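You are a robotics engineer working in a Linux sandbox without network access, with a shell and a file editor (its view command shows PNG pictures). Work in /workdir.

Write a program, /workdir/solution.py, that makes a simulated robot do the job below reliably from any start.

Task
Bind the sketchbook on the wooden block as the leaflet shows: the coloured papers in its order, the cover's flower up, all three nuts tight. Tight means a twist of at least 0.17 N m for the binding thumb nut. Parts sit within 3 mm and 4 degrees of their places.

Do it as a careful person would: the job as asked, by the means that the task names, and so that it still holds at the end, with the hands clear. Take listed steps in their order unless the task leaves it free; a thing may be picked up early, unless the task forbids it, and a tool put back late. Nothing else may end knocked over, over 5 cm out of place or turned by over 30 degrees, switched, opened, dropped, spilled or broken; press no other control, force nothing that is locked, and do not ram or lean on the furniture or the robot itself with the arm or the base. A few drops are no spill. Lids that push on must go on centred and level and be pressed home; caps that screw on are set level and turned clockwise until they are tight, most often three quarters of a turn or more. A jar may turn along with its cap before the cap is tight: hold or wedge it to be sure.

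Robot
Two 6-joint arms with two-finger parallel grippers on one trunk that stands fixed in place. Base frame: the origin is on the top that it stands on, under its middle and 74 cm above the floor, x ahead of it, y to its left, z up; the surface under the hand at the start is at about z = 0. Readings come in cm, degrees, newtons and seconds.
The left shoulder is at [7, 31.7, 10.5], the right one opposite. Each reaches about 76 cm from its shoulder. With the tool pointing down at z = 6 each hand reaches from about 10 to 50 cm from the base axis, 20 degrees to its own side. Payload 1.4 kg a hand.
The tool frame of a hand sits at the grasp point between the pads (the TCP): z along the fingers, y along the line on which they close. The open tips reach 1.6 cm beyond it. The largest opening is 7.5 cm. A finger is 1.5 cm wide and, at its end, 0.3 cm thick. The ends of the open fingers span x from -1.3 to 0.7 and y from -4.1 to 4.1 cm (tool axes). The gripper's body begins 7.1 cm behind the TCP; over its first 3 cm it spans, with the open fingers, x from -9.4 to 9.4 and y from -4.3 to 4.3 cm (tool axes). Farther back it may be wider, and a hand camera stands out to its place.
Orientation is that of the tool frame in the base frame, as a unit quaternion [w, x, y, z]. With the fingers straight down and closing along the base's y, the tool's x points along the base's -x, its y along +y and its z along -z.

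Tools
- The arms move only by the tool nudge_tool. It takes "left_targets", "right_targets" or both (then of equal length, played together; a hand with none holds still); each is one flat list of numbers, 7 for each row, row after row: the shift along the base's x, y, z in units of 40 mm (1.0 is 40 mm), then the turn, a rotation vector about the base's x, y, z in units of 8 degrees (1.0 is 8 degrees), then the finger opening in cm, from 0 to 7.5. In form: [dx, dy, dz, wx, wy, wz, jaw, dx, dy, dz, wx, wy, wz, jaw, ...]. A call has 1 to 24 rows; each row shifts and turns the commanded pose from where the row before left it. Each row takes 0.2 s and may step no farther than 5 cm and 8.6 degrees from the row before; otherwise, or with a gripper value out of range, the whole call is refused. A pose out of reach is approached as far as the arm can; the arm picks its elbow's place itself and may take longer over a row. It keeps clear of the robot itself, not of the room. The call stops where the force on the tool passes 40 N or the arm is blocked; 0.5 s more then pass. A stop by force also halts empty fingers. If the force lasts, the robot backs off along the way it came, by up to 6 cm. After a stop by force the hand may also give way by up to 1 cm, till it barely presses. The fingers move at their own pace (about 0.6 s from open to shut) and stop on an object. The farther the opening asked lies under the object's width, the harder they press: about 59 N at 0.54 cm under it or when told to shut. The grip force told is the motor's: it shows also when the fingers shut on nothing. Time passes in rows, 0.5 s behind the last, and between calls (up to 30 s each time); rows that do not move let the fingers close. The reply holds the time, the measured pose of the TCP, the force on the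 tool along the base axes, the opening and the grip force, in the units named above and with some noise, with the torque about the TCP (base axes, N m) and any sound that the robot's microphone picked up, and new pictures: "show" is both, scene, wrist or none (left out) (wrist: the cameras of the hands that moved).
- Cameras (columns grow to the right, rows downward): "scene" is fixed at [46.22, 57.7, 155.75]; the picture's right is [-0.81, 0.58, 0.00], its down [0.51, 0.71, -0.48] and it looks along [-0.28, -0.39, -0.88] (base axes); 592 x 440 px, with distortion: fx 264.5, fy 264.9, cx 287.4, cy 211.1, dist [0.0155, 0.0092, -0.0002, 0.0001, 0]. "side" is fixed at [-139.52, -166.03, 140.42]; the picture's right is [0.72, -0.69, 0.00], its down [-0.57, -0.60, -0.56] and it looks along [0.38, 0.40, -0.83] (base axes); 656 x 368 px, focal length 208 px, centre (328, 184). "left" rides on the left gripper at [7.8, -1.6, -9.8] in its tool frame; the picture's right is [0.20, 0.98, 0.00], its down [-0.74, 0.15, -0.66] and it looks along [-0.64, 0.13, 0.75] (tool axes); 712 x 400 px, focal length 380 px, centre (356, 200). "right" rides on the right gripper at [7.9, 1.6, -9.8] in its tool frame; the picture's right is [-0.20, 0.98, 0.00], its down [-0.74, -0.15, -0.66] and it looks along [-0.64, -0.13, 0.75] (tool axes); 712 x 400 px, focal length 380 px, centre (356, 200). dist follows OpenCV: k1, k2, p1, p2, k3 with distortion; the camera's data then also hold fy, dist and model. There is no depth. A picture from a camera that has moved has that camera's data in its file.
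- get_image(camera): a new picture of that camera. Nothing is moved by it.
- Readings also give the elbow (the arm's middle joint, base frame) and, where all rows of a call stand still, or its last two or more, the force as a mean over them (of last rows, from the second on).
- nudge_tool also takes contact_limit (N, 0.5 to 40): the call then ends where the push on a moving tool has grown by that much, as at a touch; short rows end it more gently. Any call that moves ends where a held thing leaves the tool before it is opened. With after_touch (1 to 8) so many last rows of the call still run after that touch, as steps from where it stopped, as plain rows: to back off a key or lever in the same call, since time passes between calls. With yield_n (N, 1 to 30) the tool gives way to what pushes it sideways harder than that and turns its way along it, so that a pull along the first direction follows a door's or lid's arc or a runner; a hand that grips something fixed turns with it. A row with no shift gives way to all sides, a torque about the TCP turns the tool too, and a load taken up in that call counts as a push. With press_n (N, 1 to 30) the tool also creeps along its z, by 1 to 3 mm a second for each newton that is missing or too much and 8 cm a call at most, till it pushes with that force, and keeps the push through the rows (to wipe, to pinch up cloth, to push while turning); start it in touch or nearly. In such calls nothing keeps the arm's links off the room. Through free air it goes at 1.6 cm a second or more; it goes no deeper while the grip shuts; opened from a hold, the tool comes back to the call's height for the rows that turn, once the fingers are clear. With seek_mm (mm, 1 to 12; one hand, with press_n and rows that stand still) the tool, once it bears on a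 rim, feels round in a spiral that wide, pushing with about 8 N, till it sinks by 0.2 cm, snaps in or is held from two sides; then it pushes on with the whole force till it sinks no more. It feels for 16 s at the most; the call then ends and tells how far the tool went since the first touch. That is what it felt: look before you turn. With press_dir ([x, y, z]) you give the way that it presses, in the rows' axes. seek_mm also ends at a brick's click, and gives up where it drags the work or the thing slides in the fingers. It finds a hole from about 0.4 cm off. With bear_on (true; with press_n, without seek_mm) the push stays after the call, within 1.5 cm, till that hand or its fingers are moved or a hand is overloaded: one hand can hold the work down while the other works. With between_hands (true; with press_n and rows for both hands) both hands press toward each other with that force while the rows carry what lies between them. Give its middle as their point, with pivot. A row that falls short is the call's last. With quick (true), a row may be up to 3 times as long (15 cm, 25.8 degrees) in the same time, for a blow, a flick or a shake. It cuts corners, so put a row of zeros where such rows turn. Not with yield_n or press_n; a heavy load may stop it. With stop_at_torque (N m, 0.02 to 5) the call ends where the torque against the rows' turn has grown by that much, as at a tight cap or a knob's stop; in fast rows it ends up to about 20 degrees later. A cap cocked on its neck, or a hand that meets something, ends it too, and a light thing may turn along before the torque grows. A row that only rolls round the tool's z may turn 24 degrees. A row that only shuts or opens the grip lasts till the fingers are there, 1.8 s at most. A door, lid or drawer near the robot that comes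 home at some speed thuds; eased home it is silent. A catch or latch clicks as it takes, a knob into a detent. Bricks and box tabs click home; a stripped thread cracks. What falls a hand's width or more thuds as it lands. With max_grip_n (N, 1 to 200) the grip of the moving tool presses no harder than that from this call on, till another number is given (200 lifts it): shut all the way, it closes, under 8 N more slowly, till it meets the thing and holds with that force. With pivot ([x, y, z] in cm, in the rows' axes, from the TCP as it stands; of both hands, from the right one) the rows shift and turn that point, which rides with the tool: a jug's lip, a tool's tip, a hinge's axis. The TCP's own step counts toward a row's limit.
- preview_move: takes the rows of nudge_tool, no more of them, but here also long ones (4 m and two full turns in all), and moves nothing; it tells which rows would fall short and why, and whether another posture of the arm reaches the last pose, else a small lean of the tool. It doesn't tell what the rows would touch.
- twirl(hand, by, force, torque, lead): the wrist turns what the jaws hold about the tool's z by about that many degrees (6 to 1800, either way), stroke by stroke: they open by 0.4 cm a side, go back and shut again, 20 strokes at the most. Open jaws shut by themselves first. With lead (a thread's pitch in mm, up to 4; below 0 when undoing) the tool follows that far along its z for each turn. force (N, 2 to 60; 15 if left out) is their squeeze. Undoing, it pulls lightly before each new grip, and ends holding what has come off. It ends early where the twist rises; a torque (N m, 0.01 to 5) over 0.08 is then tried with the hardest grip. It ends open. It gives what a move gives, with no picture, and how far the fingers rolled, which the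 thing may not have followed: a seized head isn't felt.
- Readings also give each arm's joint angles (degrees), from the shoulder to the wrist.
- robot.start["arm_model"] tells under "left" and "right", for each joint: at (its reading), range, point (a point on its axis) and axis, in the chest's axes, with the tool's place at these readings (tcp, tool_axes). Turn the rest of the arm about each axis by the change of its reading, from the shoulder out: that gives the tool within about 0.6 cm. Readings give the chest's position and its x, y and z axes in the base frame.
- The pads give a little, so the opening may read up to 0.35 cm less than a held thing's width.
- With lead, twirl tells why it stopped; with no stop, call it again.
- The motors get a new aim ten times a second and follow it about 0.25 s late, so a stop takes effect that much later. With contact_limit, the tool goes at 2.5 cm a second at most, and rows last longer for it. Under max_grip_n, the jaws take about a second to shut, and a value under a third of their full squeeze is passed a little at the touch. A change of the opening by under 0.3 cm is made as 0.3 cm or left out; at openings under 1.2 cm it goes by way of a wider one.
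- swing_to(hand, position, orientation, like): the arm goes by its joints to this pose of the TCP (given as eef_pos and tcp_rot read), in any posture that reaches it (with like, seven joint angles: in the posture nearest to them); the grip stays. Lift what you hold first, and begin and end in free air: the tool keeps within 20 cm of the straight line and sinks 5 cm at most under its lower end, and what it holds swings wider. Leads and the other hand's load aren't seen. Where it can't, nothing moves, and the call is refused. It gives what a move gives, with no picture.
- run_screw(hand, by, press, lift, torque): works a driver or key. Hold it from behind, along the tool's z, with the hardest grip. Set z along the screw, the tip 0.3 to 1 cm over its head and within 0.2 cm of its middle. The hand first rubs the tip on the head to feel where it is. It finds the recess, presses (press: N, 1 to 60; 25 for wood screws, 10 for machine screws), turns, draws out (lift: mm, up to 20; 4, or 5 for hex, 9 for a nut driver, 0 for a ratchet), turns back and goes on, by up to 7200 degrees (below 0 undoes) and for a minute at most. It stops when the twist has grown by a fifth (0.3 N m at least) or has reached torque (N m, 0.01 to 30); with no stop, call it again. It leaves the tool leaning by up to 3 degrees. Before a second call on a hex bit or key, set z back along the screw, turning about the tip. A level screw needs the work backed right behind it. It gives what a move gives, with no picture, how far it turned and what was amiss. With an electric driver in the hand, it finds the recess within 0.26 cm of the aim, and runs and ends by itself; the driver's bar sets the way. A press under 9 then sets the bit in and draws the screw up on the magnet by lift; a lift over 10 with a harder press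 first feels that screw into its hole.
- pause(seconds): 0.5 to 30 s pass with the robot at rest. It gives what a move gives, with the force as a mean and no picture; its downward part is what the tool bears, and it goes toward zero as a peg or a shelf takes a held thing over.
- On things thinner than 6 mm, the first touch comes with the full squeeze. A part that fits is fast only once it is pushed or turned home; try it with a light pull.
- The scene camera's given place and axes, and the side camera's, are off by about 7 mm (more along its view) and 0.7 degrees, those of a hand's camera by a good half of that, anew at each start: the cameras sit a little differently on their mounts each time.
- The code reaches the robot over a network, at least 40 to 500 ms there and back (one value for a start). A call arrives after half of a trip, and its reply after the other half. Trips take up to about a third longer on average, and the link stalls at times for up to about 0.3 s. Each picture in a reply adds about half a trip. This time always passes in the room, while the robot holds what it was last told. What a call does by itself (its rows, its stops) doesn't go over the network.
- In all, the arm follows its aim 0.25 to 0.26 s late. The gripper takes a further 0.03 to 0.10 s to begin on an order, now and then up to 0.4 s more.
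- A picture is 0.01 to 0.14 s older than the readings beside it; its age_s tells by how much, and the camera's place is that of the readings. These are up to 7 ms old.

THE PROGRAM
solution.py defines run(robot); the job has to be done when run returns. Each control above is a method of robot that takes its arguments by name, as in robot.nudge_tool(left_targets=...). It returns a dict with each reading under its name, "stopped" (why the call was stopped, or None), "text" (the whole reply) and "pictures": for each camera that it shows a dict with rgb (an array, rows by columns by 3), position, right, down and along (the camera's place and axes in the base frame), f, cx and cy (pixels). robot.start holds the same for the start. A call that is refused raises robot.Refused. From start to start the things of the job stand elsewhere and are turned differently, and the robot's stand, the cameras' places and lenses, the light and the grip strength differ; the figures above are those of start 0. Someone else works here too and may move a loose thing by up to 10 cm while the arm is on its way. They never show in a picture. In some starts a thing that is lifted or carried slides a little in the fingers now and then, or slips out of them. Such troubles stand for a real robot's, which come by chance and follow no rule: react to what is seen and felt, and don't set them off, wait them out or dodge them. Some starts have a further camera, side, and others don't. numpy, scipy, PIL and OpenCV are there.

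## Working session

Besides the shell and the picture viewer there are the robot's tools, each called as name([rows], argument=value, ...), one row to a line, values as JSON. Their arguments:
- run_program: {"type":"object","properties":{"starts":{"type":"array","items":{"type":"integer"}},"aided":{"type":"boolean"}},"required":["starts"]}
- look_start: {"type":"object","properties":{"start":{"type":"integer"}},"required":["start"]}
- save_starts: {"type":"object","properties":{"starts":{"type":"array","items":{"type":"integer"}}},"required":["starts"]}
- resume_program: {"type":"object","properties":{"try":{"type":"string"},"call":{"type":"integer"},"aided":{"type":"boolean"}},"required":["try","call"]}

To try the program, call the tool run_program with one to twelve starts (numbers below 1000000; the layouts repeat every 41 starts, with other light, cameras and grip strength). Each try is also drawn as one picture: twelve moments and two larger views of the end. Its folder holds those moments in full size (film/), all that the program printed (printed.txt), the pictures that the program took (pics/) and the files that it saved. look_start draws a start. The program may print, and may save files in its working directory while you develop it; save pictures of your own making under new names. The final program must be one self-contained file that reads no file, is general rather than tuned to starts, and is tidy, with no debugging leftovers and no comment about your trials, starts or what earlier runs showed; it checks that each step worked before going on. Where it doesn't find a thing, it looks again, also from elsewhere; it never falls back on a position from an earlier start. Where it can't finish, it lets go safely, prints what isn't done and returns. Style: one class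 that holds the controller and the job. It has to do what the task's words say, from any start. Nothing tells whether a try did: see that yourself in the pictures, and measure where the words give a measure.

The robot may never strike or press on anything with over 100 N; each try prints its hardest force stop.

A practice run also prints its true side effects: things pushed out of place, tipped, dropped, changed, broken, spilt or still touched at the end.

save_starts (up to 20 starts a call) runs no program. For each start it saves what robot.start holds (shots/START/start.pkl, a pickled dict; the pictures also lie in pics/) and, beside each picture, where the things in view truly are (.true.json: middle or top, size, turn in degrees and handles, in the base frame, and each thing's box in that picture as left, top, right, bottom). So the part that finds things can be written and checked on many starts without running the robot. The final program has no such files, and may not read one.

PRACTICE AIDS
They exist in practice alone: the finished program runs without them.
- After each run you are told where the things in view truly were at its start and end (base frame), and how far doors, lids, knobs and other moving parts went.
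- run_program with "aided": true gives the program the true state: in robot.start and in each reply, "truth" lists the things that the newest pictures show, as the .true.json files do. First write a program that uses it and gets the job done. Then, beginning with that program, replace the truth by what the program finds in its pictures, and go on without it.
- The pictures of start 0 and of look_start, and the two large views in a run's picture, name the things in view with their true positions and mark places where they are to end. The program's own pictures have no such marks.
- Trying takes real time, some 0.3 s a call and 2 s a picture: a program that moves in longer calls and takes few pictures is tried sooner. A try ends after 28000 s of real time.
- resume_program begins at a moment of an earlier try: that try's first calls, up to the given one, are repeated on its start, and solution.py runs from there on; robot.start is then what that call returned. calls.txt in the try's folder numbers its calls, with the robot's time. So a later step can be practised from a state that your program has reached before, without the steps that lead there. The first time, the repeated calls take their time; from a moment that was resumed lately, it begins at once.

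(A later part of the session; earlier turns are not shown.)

run_program(starts=[141,143,144,148,150,151], aided=true)

```text
start 141: the program ran to its end; ended at 188 s after 76 calls; force stops 0; side effects: none; picture: runs/037_start141/film.png
truly, at the start (base frame, cm): post bar middle [19.5, 60.2, 3.5], turned 12.0 degrees; back cover middle [32.8, 13.5, 6.8], turned 90.0 degrees; white paper block middle [36.8, 64.5, 6.8], turned 90.0 degrees; yellow paper block middle [40.8, 13.5, 6.8], turned 90.0 degrees; pink paper block middle [40.8, 64.5, 6.8], turned 90.0 degrees; blue paper block middle [28.8, 13.5, 6.8], turned 90.0 degrees; green paper block middle [32.8, 64.5, 6.8], turned 90.0 degrees; brown paper block middle [36.8, 13.5, 6.8], turned 90.0 degrees; front cover middle [28.8, 64.5, 6.8], turned 90.0 degrees; spine strip middle [20.5, 12.0, 2.2], turned -90.0 degrees; binding thumb nut middle [18.3, 44.5, 1.5], turned 16.0 degrees; binding block middle [36.0, 39.0, 3.4], turned -90.0 degrees; yellow t-shirt middle [38.7, -16.0, 2.2], its own corners (two of the hem, then the upper outer ends) [[33.7, -18.3, 0.3], [39.1, -15.4, 0.2], [41.9, -22.2, 0.1], [34.3, -4.5, 0.1]], the middle of its top edge [43.2, -12.5, 0.2], 22% lying open; bookbinding board middle [30.0, 39.0, 2.0], turned -90.0 degrees; bookbinding leaflet middle [57.0, 39.0, 13.3], turned -90.0 degrees; white drawing board middle [37.0, 22.0, -29.1], turned -90.0 degrees
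truly, at the end (base frame, cm): post bar middle [18.9, 64.2, 1.5], turned 11.0 degrees; back cover middle [32.8, 13.5, 6.8], turned 90.0 degrees; white paper block middle [36.8, 64.5, 6.8], turned 90.0 degrees; yellow paper block middle [40.8, 13.5, 6.8], turned 90.0 degrees; pink paper block middle [40.8, 64.5, 6.8], turned 90.0 degrees; blue paper block middle [28.8, 13.5, 6.8], turned 90.0 degrees; green paper block middle [32.8, 64.5, 6.8], turned 90.0 degrees; brown paper block middle [36.8, 13.5, 6.8], turned 90.0 degrees; front cover middle [28.8, 64.5, 6.8], turned 90.0 degrees; spine strip middle [20.5, 12.0, 2.2], turned -90.0 degrees; binding thumb nut middle [24.4, 44.2, 1.5], turned -46.0 degrees; binding thumb nut middle [26.7, 39.2, 1.5], turned 124.0 degrees; yellow t-shirt middle [38.7, -16.0, 2.2], its own corners (two of the hem, then the upper outer ends) [[33.7, -18.3, 0.3], [39.1, -15.4, 0.2], [41.9, -22.2, 0.1], [34.3, -4.5, 0.1]], the middle of its top edge [43.2, -12.5, 0.2], 22% lying open; bookbinding board middle [30.0, 39.0, 2.0], turned -90.0 degrees; binding block middle [36.0, 39.0, 3.4], turned -90.0 degrees
Trouble: the bar slipped out of the left hand.
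Trouble: there is no way to grasp the bar.
Trouble: there is no way to grasp the bar.
Trouble: there is no way to grasp the bar.
Traceback (most recent call last):
  File "/workdir/devrun.py", line 64, in logged
    try: return step()
                ~~~~^^
  File "/workdir/job.py", line 1569, in seat_bar
    self.fetch("bar", [SEAT, shift(0, 0, 3) @ SEAT])
    ~~~~~~~~~~^^^^^^^^^^^^^^^^^^^^^^^^^^^^^^^^^^^^^^
  File "/workdir/job.py", line 1424, in fetch
    raise self.Failed("there is no way to grasp the " + name)
job.Binder.Failed: there is no way to grasp the bar

During handling of the above exception, another exception occurred:

Traceback (most recent call last):
  File "/workdir/devrun.py", line 69, in attempt
    super().attempt(logged); s.mark(getattr(step,'args',[getattr(step,'__name__','')])[0])
    ~~~~~~~~~~~~~~~^^^^^^^^
  File "/workdir/job.py", line 1979, in attempt
    return step()
  File "/workdir/devrun.py", line 67, in logged
    if s.nt>9: raise Abort('troubles')
               ^^^^^^^^^^^^^^^^^^^^^^^
devrun.Abort: troubles

start 143: the program ran to its end; ended at 820 s after 377 calls; force stops 0; side effects: none; picture: runs/037_start143/film.png
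truly, at the start (base frame, cm): post bar middle [25.8, 58.1, 3.5], turned -64.0 degrees; back cover middle [37.8, 8.5, 6.8], turned 90.0 degrees; white paper block middle [41.8, 59.5, 6.8], turned 90.0 degrees; yellow paper block middle [45.8, 8.5, 6.8], turned 90.0 degrees; pink paper block middle [45.8, 59.5, 6.8], turned 90.0 degrees; blue paper block middle [33.8, 8.5, 6.8], turned 90.0 degrees; green paper block middle [37.8, 59.5, 6.8], turned 90.0 degrees; brown paper block middle [41.8, 8.5, 6.8], turned 90.0 degrees; front cover middle [33.8, 59.5, 6.8], turned 90.0 degrees; spine strip middle [25.5, 7.0, 2.2], turned -90.0 degrees; binding thumb nut middle [19.0, 55.2, 0.8], turned -91.0 degrees; yellow t-shirt middle [43.7, -21.0, 2.2], its own corners (two of the hem, then the upper outer ends) [[38.7, -23.3, 0.3], [44.1, -20.4, 0.2], [46.9, -27.2, 0.1], [39.3, -9.5, 0.1]], the middle of its top edge [48.2, -17.5, 0.2], 22% lying open; bookbinding board middle [35.0, 34.0, 2.0], turned -90.0 degrees; binding block middle [41.0, 34.0, 3.4], turned -90.0 degrees
truly, at the end (base frame, cm): post bar middle [43.7, 33.9, 8.0], turned -90.0 degrees; back cover middle [38.9, 33.8, 6.1], turned 91.0 degrees; white paper block middle [38.9, 33.8, 6.5], turned -89.0 degrees; yellow paper block middle [38.9, 33.8, 6.9], turned 91.0 degrees; pink paper block middle [47.5, 50.6, 3.1], turned 84.0 degrees; blue paper block middle [33.8, 8.5, 6.8], turned 90.0 degrees; green paper block middle [37.8, 59.5, 6.8], turned 90.0 degrees; brown paper block middle [41.8, 8.5, 6.8], turned 90.0 degrees; front cover middle [33.8, 59.5, 6.8], turned 90.0 degrees; spine strip middle [25.5, 7.0, 2.2], turned -90.0 degrees; bookbinding board middle [35.0, 34.0, 2.0], turned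 -90.0 degrees; binding block middle [41.0, 34.0, 3.4], turned -90.0 degrees; yellow t-shirt middle [43.7, -21.0, 2.2], its own corners (two of the hem, then the upper outer ends) [[38.7, -23.3, 0.3], [44.1, -20.4, 0.2], [46.9, -27.2, 0.1], [39.3, -9.5, 0.1]], the middle of its top edge [48.2, -17.5, 0.2], 22% lying open; bookbinding leaflet middle [62.1, 34.0, 13.3], turned -90.0 degrees
Trouble: the pink paper slipped out of the left hand.
Trouble: the left hand did not get the pink paper.
Trouble: there is no way to grasp the pink paper.
Trouble: there is no way to grasp the pink paper.
Traceback (most recent call last):
  File "/workdir/job.py", line 1775, in fetch_sheet
    self.draw_sheet(name)
    ~~~~~~~~~~~~~~~^^^^^^
  File "/workdir/job.py", line 1599, in draw_sheet
    opening = self.pinch_fallen(name) if name in self.tumbled else self.pinch_racked(name)
              ~~~~~~~~~~~~~~~~~^^^^^^
  File "/workdir/job.py", line 1643, in pinch_fallen
    raise self.Failed("there is no way to grasp the " + name)
job.Binder.Failed: there is no way to grasp the pink paper

During handling of the above exception, another exception occurred:

Traceback (most recent call last):
  File "/workdir/devrun.py", line 69, in attempt
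    super().attempt(logged); s.mark(getattr(step,'args',[getattr(step,'__name__','')])[0])
    ~~~~~~~~~~~~~~~^^^^^^^^
  File "/workdir/job.py", line 1979, in attempt
    return step()
  File "/workdir/devrun.py", line 67, in logged
    if s.nt>9: raise Abort('troubles')
               ^^^^^^^^^^^^^^^^^^^^^^^
devrun.Abort: troubles

start 144: the program ran to its end; ended at 1986 s after 965 calls; force stops 0; side effects: none; picture: runs/037_start144/film.png
truly, at the start (base frame, cm): post bar middle [14.9, 53.7, 0.6], turned 101.0 degrees; back cover middle [37.8, 8.5, 6.8], turned 90.0 degrees; white paper block middle [41.8, 59.5, 6.8], turned 90.0 degrees; yellow paper block middle [45.8, 8.5, 6.8], turned 90.0 degrees; pink paper block middle [45.8, 59.5, 6.8], turned 90.0 degrees; blue paper block middle [33.8, 8.5, 6.8], turned 90.0 degrees; green paper block middle [37.8, 59.5, 6.8], turned 90.0 degrees; brown paper block middle [41.8, 8.5, 6.8], turned 90.0 degrees; front cover middle [33.8, 59.5, 6.8], turned 90.0 degrees; spine strip middle [25.5, 7.0, 2.2], turned -90.0 degrees; binding thumb nut middle [27.5, 42.6, 1.5], turned -99.0 degrees; binding thumb nut middle [28.4, 31.9, 1.5], turned 104.0 degrees; yellow t-shirt middle [43.7, -21.0, 2.2], its own corners (two of the hem, then the upper outer ends) [[38.7, -23.3, 0.3], [44.1, -20.4, 0.2], [46.9, -27.2, 0.1], [39.3, -9.5, 0.1]], the middle of its top edge [48.2, -17.5, 0.2], 22% lying open; bookbinding board middle [35.0, 34.0, 2.0], turned -90.0 degrees; binding block middle [41.0, 34.0, 3.4], turned -90.0 degrees
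truly, at the end (base frame, cm): post bar middle [43.7, 33.9, 8.0], turned 90.0 degrees; back cover middle [38.9, 33.8, 6.1], turned 91.0 degrees; white paper block middle [38.9, 33.8, 6.4], turned -89.0 degrees; yellow paper block middle [38.9, 33.8, 6.9], turned 91.0 degrees; pink paper block middle [38.9, 33.8, 7.4], turned -89.0 degrees; blue paper block middle [38.9, 33.8, 7.9], turned 91.0 degrees; green paper block middle [38.9, 33.8, 8.4], turned -89.0 degrees; brown paper block middle [38.9, 33.8, 8.9], turned 91.0 degrees; front cover middle [38.9, 33.8, 9.3], turned -89.0 degrees; spine strip middle [31.8, 10.1, 3.6], turned -35.0 degrees; yellow t-shirt middle [43.7, -21.0, 2.2], its own corners (two of the hem, then the upper outer ends) [[38.7, -23.3, 0.3], [44.1, -20.4, 0.2], [46.9, -27.2, 0.1], [39.3, -9.5, 0.1]], the middle of its top edge [48.2, -17.5, 0.2], 22% lying open; bookbinding board middle [35.0, 34.0, 2.0], turned -90.0 degrees; binding block middle [41.0, 34.0, 3.4], turned -90.0 degrees
Trouble: the white paper slipped out of the left hand.
Trouble: the yellow paper slipped out of the left hand.
Trouble: the pink paper slipped out of the left hand.
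Trouble: the blue paper slipped out of the left hand.
Trouble: the brown paper slipped out of the left hand.
Trouble: the strip slipped out of the left hand.
Trouble: the strip was not found.
Trouble: the strip was not found.
Trouble: the strip was not found.
Traceback (most recent call last):
  File "/workdir/job.py", line 1870, in thread_strip
    self.fetch("strip", [over(STACK_TOP), over(tips + 2)])
    ~~~~~~~~~~^^^^^^^^^^^^^^^^^^^^^^^^^^^^^^^^^^^^^^^^^^^^
  File "/workdir/job.py", line 1417, in fetch
    self.find(name)
    ~~~~~~~~~^^^^^^
  File "/workdir/job.py", line 1328, in find
    raise self.Failed("the %s was not found" % name)
job.Binder.Failed: the strip was not found

During handling of the above exception, another exception occurred:

Traceback (most recent call last):
  File "/workdir/devrun.py", line 69, in attempt
    super().attempt(logged); s.mark(getattr(step,'args',[getattr(step,'__name__','')])[0])
    ~~~~~~~~~~~~~~~^^^^^^^^
  File "/workdir/job.py", line 1979, in attempt
    return step()
  File "/workdir/devrun.py", line 67, in logged
    if s.nt>9: raise Abort('troubles')
               ^^^^^^^^^^^^^^^^^^^^^^^
devrun.Abort: troubles

start 148: the program ran to its end; ended at 1039 s after 483 calls; force stops 0; side effects: none; picture: runs/037_start148/film.png
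truly, at the start (base frame, cm): post bar middle [26.1, 66.3, 3.5], turned 41.0 degrees; back cover middle [37.8, 8.5, 6.8], turned 90.0 degrees; white paper block middle [41.8, 59.5, 6.8], turned 90.0 degrees; yellow paper block middle [45.8, 8.5, 6.8], turned 90.0 degrees; pink paper block middle [45.8, 59.5, 6.8], turned 90.0 degrees; blue paper block middle [33.8, 8.5, 6.8], turned 90.0 degrees; green paper block middle [37.8, 59.5, 6.8], turned 90.0 degrees; brown paper block middle [41.8, 8.5, 6.8], turned 90.0 degrees; front cover middle [33.8, 59.5, 6.8], turned 90.0 degrees; spine strip middle [25.5, 7.0, 2.2], turned -90.0 degrees; binding thumb nut middle [30.9, 39.5, 1.5], turned 57.0 degrees; binding thumb nut middle [21.1, 39.8, 1.5], turned 35.0 degrees; binding thumb nut middle [26.8, 35.0, 1.5], turned 34.0 degrees; yellow t-shirt middle [43.7, -21.0, 2.2], its own corners (two of the hem, then the upper outer ends) [[38.7, -23.3, 0.3], [44.1, -20.4, 0.2], [46.9, -27.2, 0.1], [39.3, -9.5, 0.1]], the middle of its top edge [48.2, -17.5, 0.2], 22% lying open; bookbinding board middle [35.0, 34.0, 2.0], turned -90.0 degrees; binding block middle [41.0, 34.0, 3.4], turned -90.0 degrees
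truly, at the end (base frame, cm): post bar middle [43.7, 33.9, 8.0], turned -90.0 degrees; back cover middle [38.9, 33.8, 6.1], turned 91.0 degrees; white paper block middle [38.9, 33.8, 6.5], turned -89.0 degrees; yellow paper block middle [38.9, 33.8, 6.9], turned 91.0 degrees; pink paper block middle [54.8, 53.5, 5.0], turned 91.0 degrees; blue paper block middle [33.8, 8.5, 6.8], turned 90.0 degrees; green paper block middle [37.8, 59.5, 6.8], turned 90.0 degrees; brown paper block middle [41.8, 8.5, 6.8], turned 90.0 degrees; front cover middle [33.8, 59.5, 6.8], turned 90.0 degrees; spine strip middle [25.5, 7.0, 2.2], turned -90.0 degrees; binding thumb nut middle [23.9, 52.0, 1.5], turned -107.0 degrees; binding thumb nut middle [21.1, 39.8, 1.5], turned 34.0 degrees; yellow t-shirt middle [43.7, -21.0, 2.2], its own corners (two of the hem, then the upper outer ends) [[38.7, -23.3, 0.3], [44.1, -20.4, 0.2], [46.9, -27.2, 0.1], [39.3, -9.5, 0.1]], the middle of its top edge [48.2, -17.5, 0.2], 22% lying open; binding block middle [41.0, 34.0, 3.4], turned -90.0 degrees; bookbinding board middle [35.0, 34.0, 2.0], turned -90.0 degrees; bookbinding leaflet middle [63.5, 34.7, 13.3], turned -88.0 degrees
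Trouble: the white paper slipped out of the left hand.
Trouble: the yellow paper slipped out of the left hand.
Trouble: the pink paper slipped out of the left hand.
Trouble: there is no way to grasp the pink paper.
Trouble: there is no way to grasp the pink paper.
Trouble: there is no way to grasp the pink paper.
Traceback (most recent call last):
  File "/workdir/job.py", line 1775, in fetch_sheet
    self.draw_sheet(name)
    ~~~~~~~~~~~~~~~^^^^^^
  File "/workdir/job.py", line 1599, in draw_sheet
    opening = self.pinch_fallen(name) if name in self.tumbled else self.pinch_racked(name)
              ~~~~~~~~~~~~~~~~~^^^^^^
  File "/workdir/job.py", line 1643, in pinch_fallen
    raise self.Failed("there is no way to grasp the " + name)
job.Binder.Failed: there is no way to grasp the pink paper

During handling of the above exception, another exception occurred:

Traceback (most recent call last):
  File "/workdir/devrun.py", line 69, in attempt
    super().attempt(logged); s.mark(getattr(step,'args',[getattr(step,'__name__','')])[0])
    ~~~~~~~~~~~~~~~^^^^^^^^
  File "/workdir/job.py", line 1979, in attempt
    return step()
  File "/workdir/devrun.py", line 67, in logged
    if s.nt>9: raise Abort('troubles')
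               ^^^^^^^^^^^^^^^^^^^^^^^
devrun.Abort: troubles

start 150: the program ran to its end; ended at 1553 s after 826 calls; force stops 0; side effects: leaves green is still touched; leaves green was dropped, not set down; leaves white was dropped, not set down; leaves blue was dropped, not set down; picture: runs/037_start150/film.png
truly, at the start (base frame, cm): post bar middle [22.0, 67.6, 3.5], turned -13.0 degrees; back cover middle [37.8, 8.5, 6.8], turned 90.0 degrees; white paper block middle [41.8, 59.5, 6.8], turned 90.0 degrees; yellow paper block middle [45.8, 8.5, 6.8], turned 90.0 degrees; pink paper block middle [45.8, 59.5, 6.8], turned 90.0 degrees; blue paper block middle [33.8, 8.5, 6.8], turned 90.0 degrees; green paper block middle [37.8, 59.5, 6.8], turned 90.0 degrees; brown paper block middle [41.8, 8.5, 6.8], turned 90.0 degrees; front cover middle [33.8, 59.5, 6.8], turned 90.0 degrees; spine strip middle [25.5, 7.0, 2.2], turned -90.0 degrees; yellow t-shirt middle [43.7, -21.0, 2.2], its own corners (two of the hem, then the upper outer ends) [[38.7, -23.3, 0.3], [44.1, -20.4, 0.2], [46.9, -27.2, 0.1], [39.3, -9.5, 0.1]], the middle of its top edge [48.2, -17.5, 0.2], 22% lying open; bookbinding board middle [35.0, 34.0, 2.0], turned -90.0 degrees; binding block middle [41.0, 34.0, 3.4], turned -90.0 degrees
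truly, at the end (base frame, cm): back cover middle [38.9, 33.8, 6.1], turned -89.0 degrees; white paper block middle [38.9, 33.9, 6.4], turned 91.0 degrees; yellow paper block middle [38.9, 33.9, 6.9], turned 90.0 degrees; pink paper block middle [38.9, 33.8, 7.4], turned -89.0 degrees; blue paper block middle [38.9, 33.9, 7.9], turned -89.0 degrees; green paper block middle [38.9, 33.9, 11.2], turned -90.0 degrees; brown paper block middle [41.8, 8.5, 6.8], turned 90.0 degrees; front cover middle [33.8, 59.5, 6.8], turned 90.0 degrees; binding thumb nut middle [22.7, 35.0, 1.5], turned 146.0 degrees; binding block middle [41.0, 34.0, 3.4], turned -90.0 degrees; bookbinding board middle [35.0, 34.0, 2.0], turned -90.0 degrees; bookbinding leaflet middle [62.9, 33.1, 13.3], turned -94.0 degrees; pantograph kit board middle [42.0, 17.0, -29.4], turned -90.0 degrees
Trouble: the bar slipped out of the left hand.
Trouble: the back cover slipped out of the left hand.
Trouble: the white paper slipped out of the left hand.
Trouble: the blue paper slipped out of the left hand.
Trouble: the green paper slipped out of the left hand.
Trouble: the green paper did not slip into its place.
Trouble: the green paper did not slip into its place.
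Trouble: the green paper did not slip into its place.
Traceback (most recent call last):
  File "/workdir/job.py", line 1825, in lay_sheet
    self.thread_sheet(name, stack)
    ~~~~~~~~~~~~~~~~~^^^^^^^^^^^^^
  File "/workdir/job.py", line 1801, in thread_sheet
    self.slip_in(RIGHT, over(bar, tips - 0.8), closely, [(SHEET_HOLES, 0, -thick / 2)], tips - 0.25)
    ~~~~~~~~~~~~^^^^^^^^^^^^^^^^^^^^^^^^^^^^^^^^^^^^^^^^^^^^^^^^^^^^^^^^^^^^^^^^^^^^^^^^^^^^^^^^^^^^
  File "/workdir/job.py", line 1536, in slip_in
    raise self.Failed("the %s did not slip into its place" % self.held[hand][0])
job.Binder.Failed: the green paper did not slip into its place

During handling of the above exception, another exception occurred:

Traceback (most recent call last):
  File "/workdir/devrun.py", line 69, in attempt
    super().attempt(logged); s.mark(getattr(step,'args',[getattr(step,'__name__','')])[0])
    ~~~~~~~~~~~~~~~^^^^^^^^
  File "/workdir/job.py", line 1979, in attempt
    return step()
  File "/workdir/devrun.py", line 67, in logged
    if s.nt>9: raise Abort('troubles')
               ^^^^^^^^^^^^^^^^^^^^^^^
devrun.Abort: troubles

start 151: the program ran to its end; ended at 480 s after 366 calls; force stops 0; side effects: cover back is still touched; picture: runs/037_start151/film.png
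truly, at the start (base frame, cm): post bar middle [16.5, 53.0, 3.5], turned -63.0 degrees; back cover middle [32.8, 13.5, 6.8], turned 90.0 degrees; white paper block middle [36.8, 64.5, 6.8], turned 90.0 degrees; yellow paper block middle [40.8, 13.5, 6.8], turned 90.0 degrees; pink paper block middle [40.8, 64.5, 6.8], turned 90.0 degrees; blue paper block middle [28.8, 13.5, 6.8], turned 90.0 degrees; green paper block middle [32.8, 64.5, 6.8], turned 90.0 degrees; brown paper block middle [36.8, 13.5, 6.8], turned 90.0 degrees; front cover middle [28.8, 64.5, 6.8], turned 90.0 degrees; spine strip middle [20.5, 12.0, 2.2], turned -90.0 degrees; binding thumb nut middle [15.9, 65.3, 1.5], turned -36.0 degrees; binding thumb nut middle [18.0, 42.6, 1.5], turned 13.0 degrees; yellow t-shirt middle [38.7, -16.0, 2.2], its own corners (two of the hem, then the upper outer ends) [[33.7, -18.3, 0.3], [39.1, -15.4, 0.2], [41.9, -22.2, 0.1], [34.3, -4.5, 0.1]], the middle of its top edge [43.2, -12.5, 0.2], 22% lying open; bookbinding board middle [30.0, 39.0, 2.0], turned -90.0 degrees; binding block middle [36.0, 39.0, 3.4], turned -90.0 degrees
truly, at the end (base frame, cm): post bar middle [38.7, 39.0, 8.0], turned -90.0 degrees; back cover middle [33.9, 39.0, 11.0], turned 90.0 degrees; white paper block middle [36.8, 64.5, 6.8], turned 90.0 degrees; yellow paper block middle [40.8, 13.5, 6.8], turned 90.0 degrees; pink paper block middle [40.8, 64.5, 6.8], turned 90.0 degrees; green paper block middle [32.8, 64.5, 6.8], turned 90.0 degrees; brown paper block middle [36.8, 13.5, 6.8], turned 90.0 degrees; front cover middle [28.8, 64.5, 6.8], turned 90.0 degrees; spine strip middle [20.5, 12.0, 2.2], turned -90.0 degrees; binding thumb nut middle [32.3, 51.5, 1.5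], turned -71.0 degrees; binding block middle [36.0, 39.0, 3.4], turned -90.0 degrees; bookbinding board middle [30.0, 39.0, 2.0], turned -90.0 degrees; bookbinding leaflet middle [56.7, 36.9, 13.3], turned -91.0 degrees; pantograph kit board middle [37.0, 22.0, -29.4], turned -90.0 degrees
Trouble: the bar slipped out of the left hand.
Trouble: the back cover slipped out of the left hand.
Trouble: the back cover did not slip into its place.
Trouble: the back cover did not slip into its place.
Trouble: the back cover did not slip into its place.
Traceback (most recent call last):
  File "/workdir/job.py", line 1825, in lay_sheet
    self.thread_sheet(name, stack)
    ~~~~~~~~~~~~~~~~~^^^^^^^^^^^^^
  File "/workdir/job.py", line 1801, in thread_sheet
    self.slip_in(RIGHT, over(bar, tips - 0.8), closely, [(SHEET_HOLES, 0, -thick / 2)], tips - 0.25)
    ~~~~~~~~~~~~^^^^^^^^^^^^^^^^^^^^^^^^^^^^^^^^^^^^^^^^^^^^^^^^^^^^^^^^^^^^^^^^^^^^^^^^^^^^^^^^^^^^
  File "/workdir/job.py", line 1536, in slip_in
    raise self.Failed("the %s did not slip into its place" % self.held[hand][0])
job.Binder.Failed: the back cover did not slip into its place

During handling of the above exception, another exception occurred:

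Traceback (most recent call last):
  File "/workdir/devrun.py", line 69, in attempt
    super().attempt(logged); s.mark(getattr(step,'args',[getattr(step,'__name__','')])[0])
    ~~~~~~~~~~~~~~~^^^^^^^^
  File "/workdir/job.py", line 1979, in attempt
    return step()
  File "/workdir/devrun.py", line 67, in logged
    if s.nt>9: raise Abort('troubles')
               ^^^^^^^^^^^^^^^^^^^^^^^
devrun.Abort: troubles
```

```bash
cd /workdir && cp job.py solution.py && wc -l src/*.py job.py && ls runs | tail -20
```

```text
   142 src/a_geometry.py
   310 src/b_vision.py
   303 src/c_world.py
   399 src/d_control.py
   857 src/e_job.py
  2011 job.py
  4022 total
034_start133
035_start141
035_start142
035_start143
035_start144
035_start145
035_start146
035_start147
035_start148
035_start149
035_start150
035_start151
035_start152
036_start149
037_start141
037_start143
037_start144
037_start148
037_start150
037_start151
```

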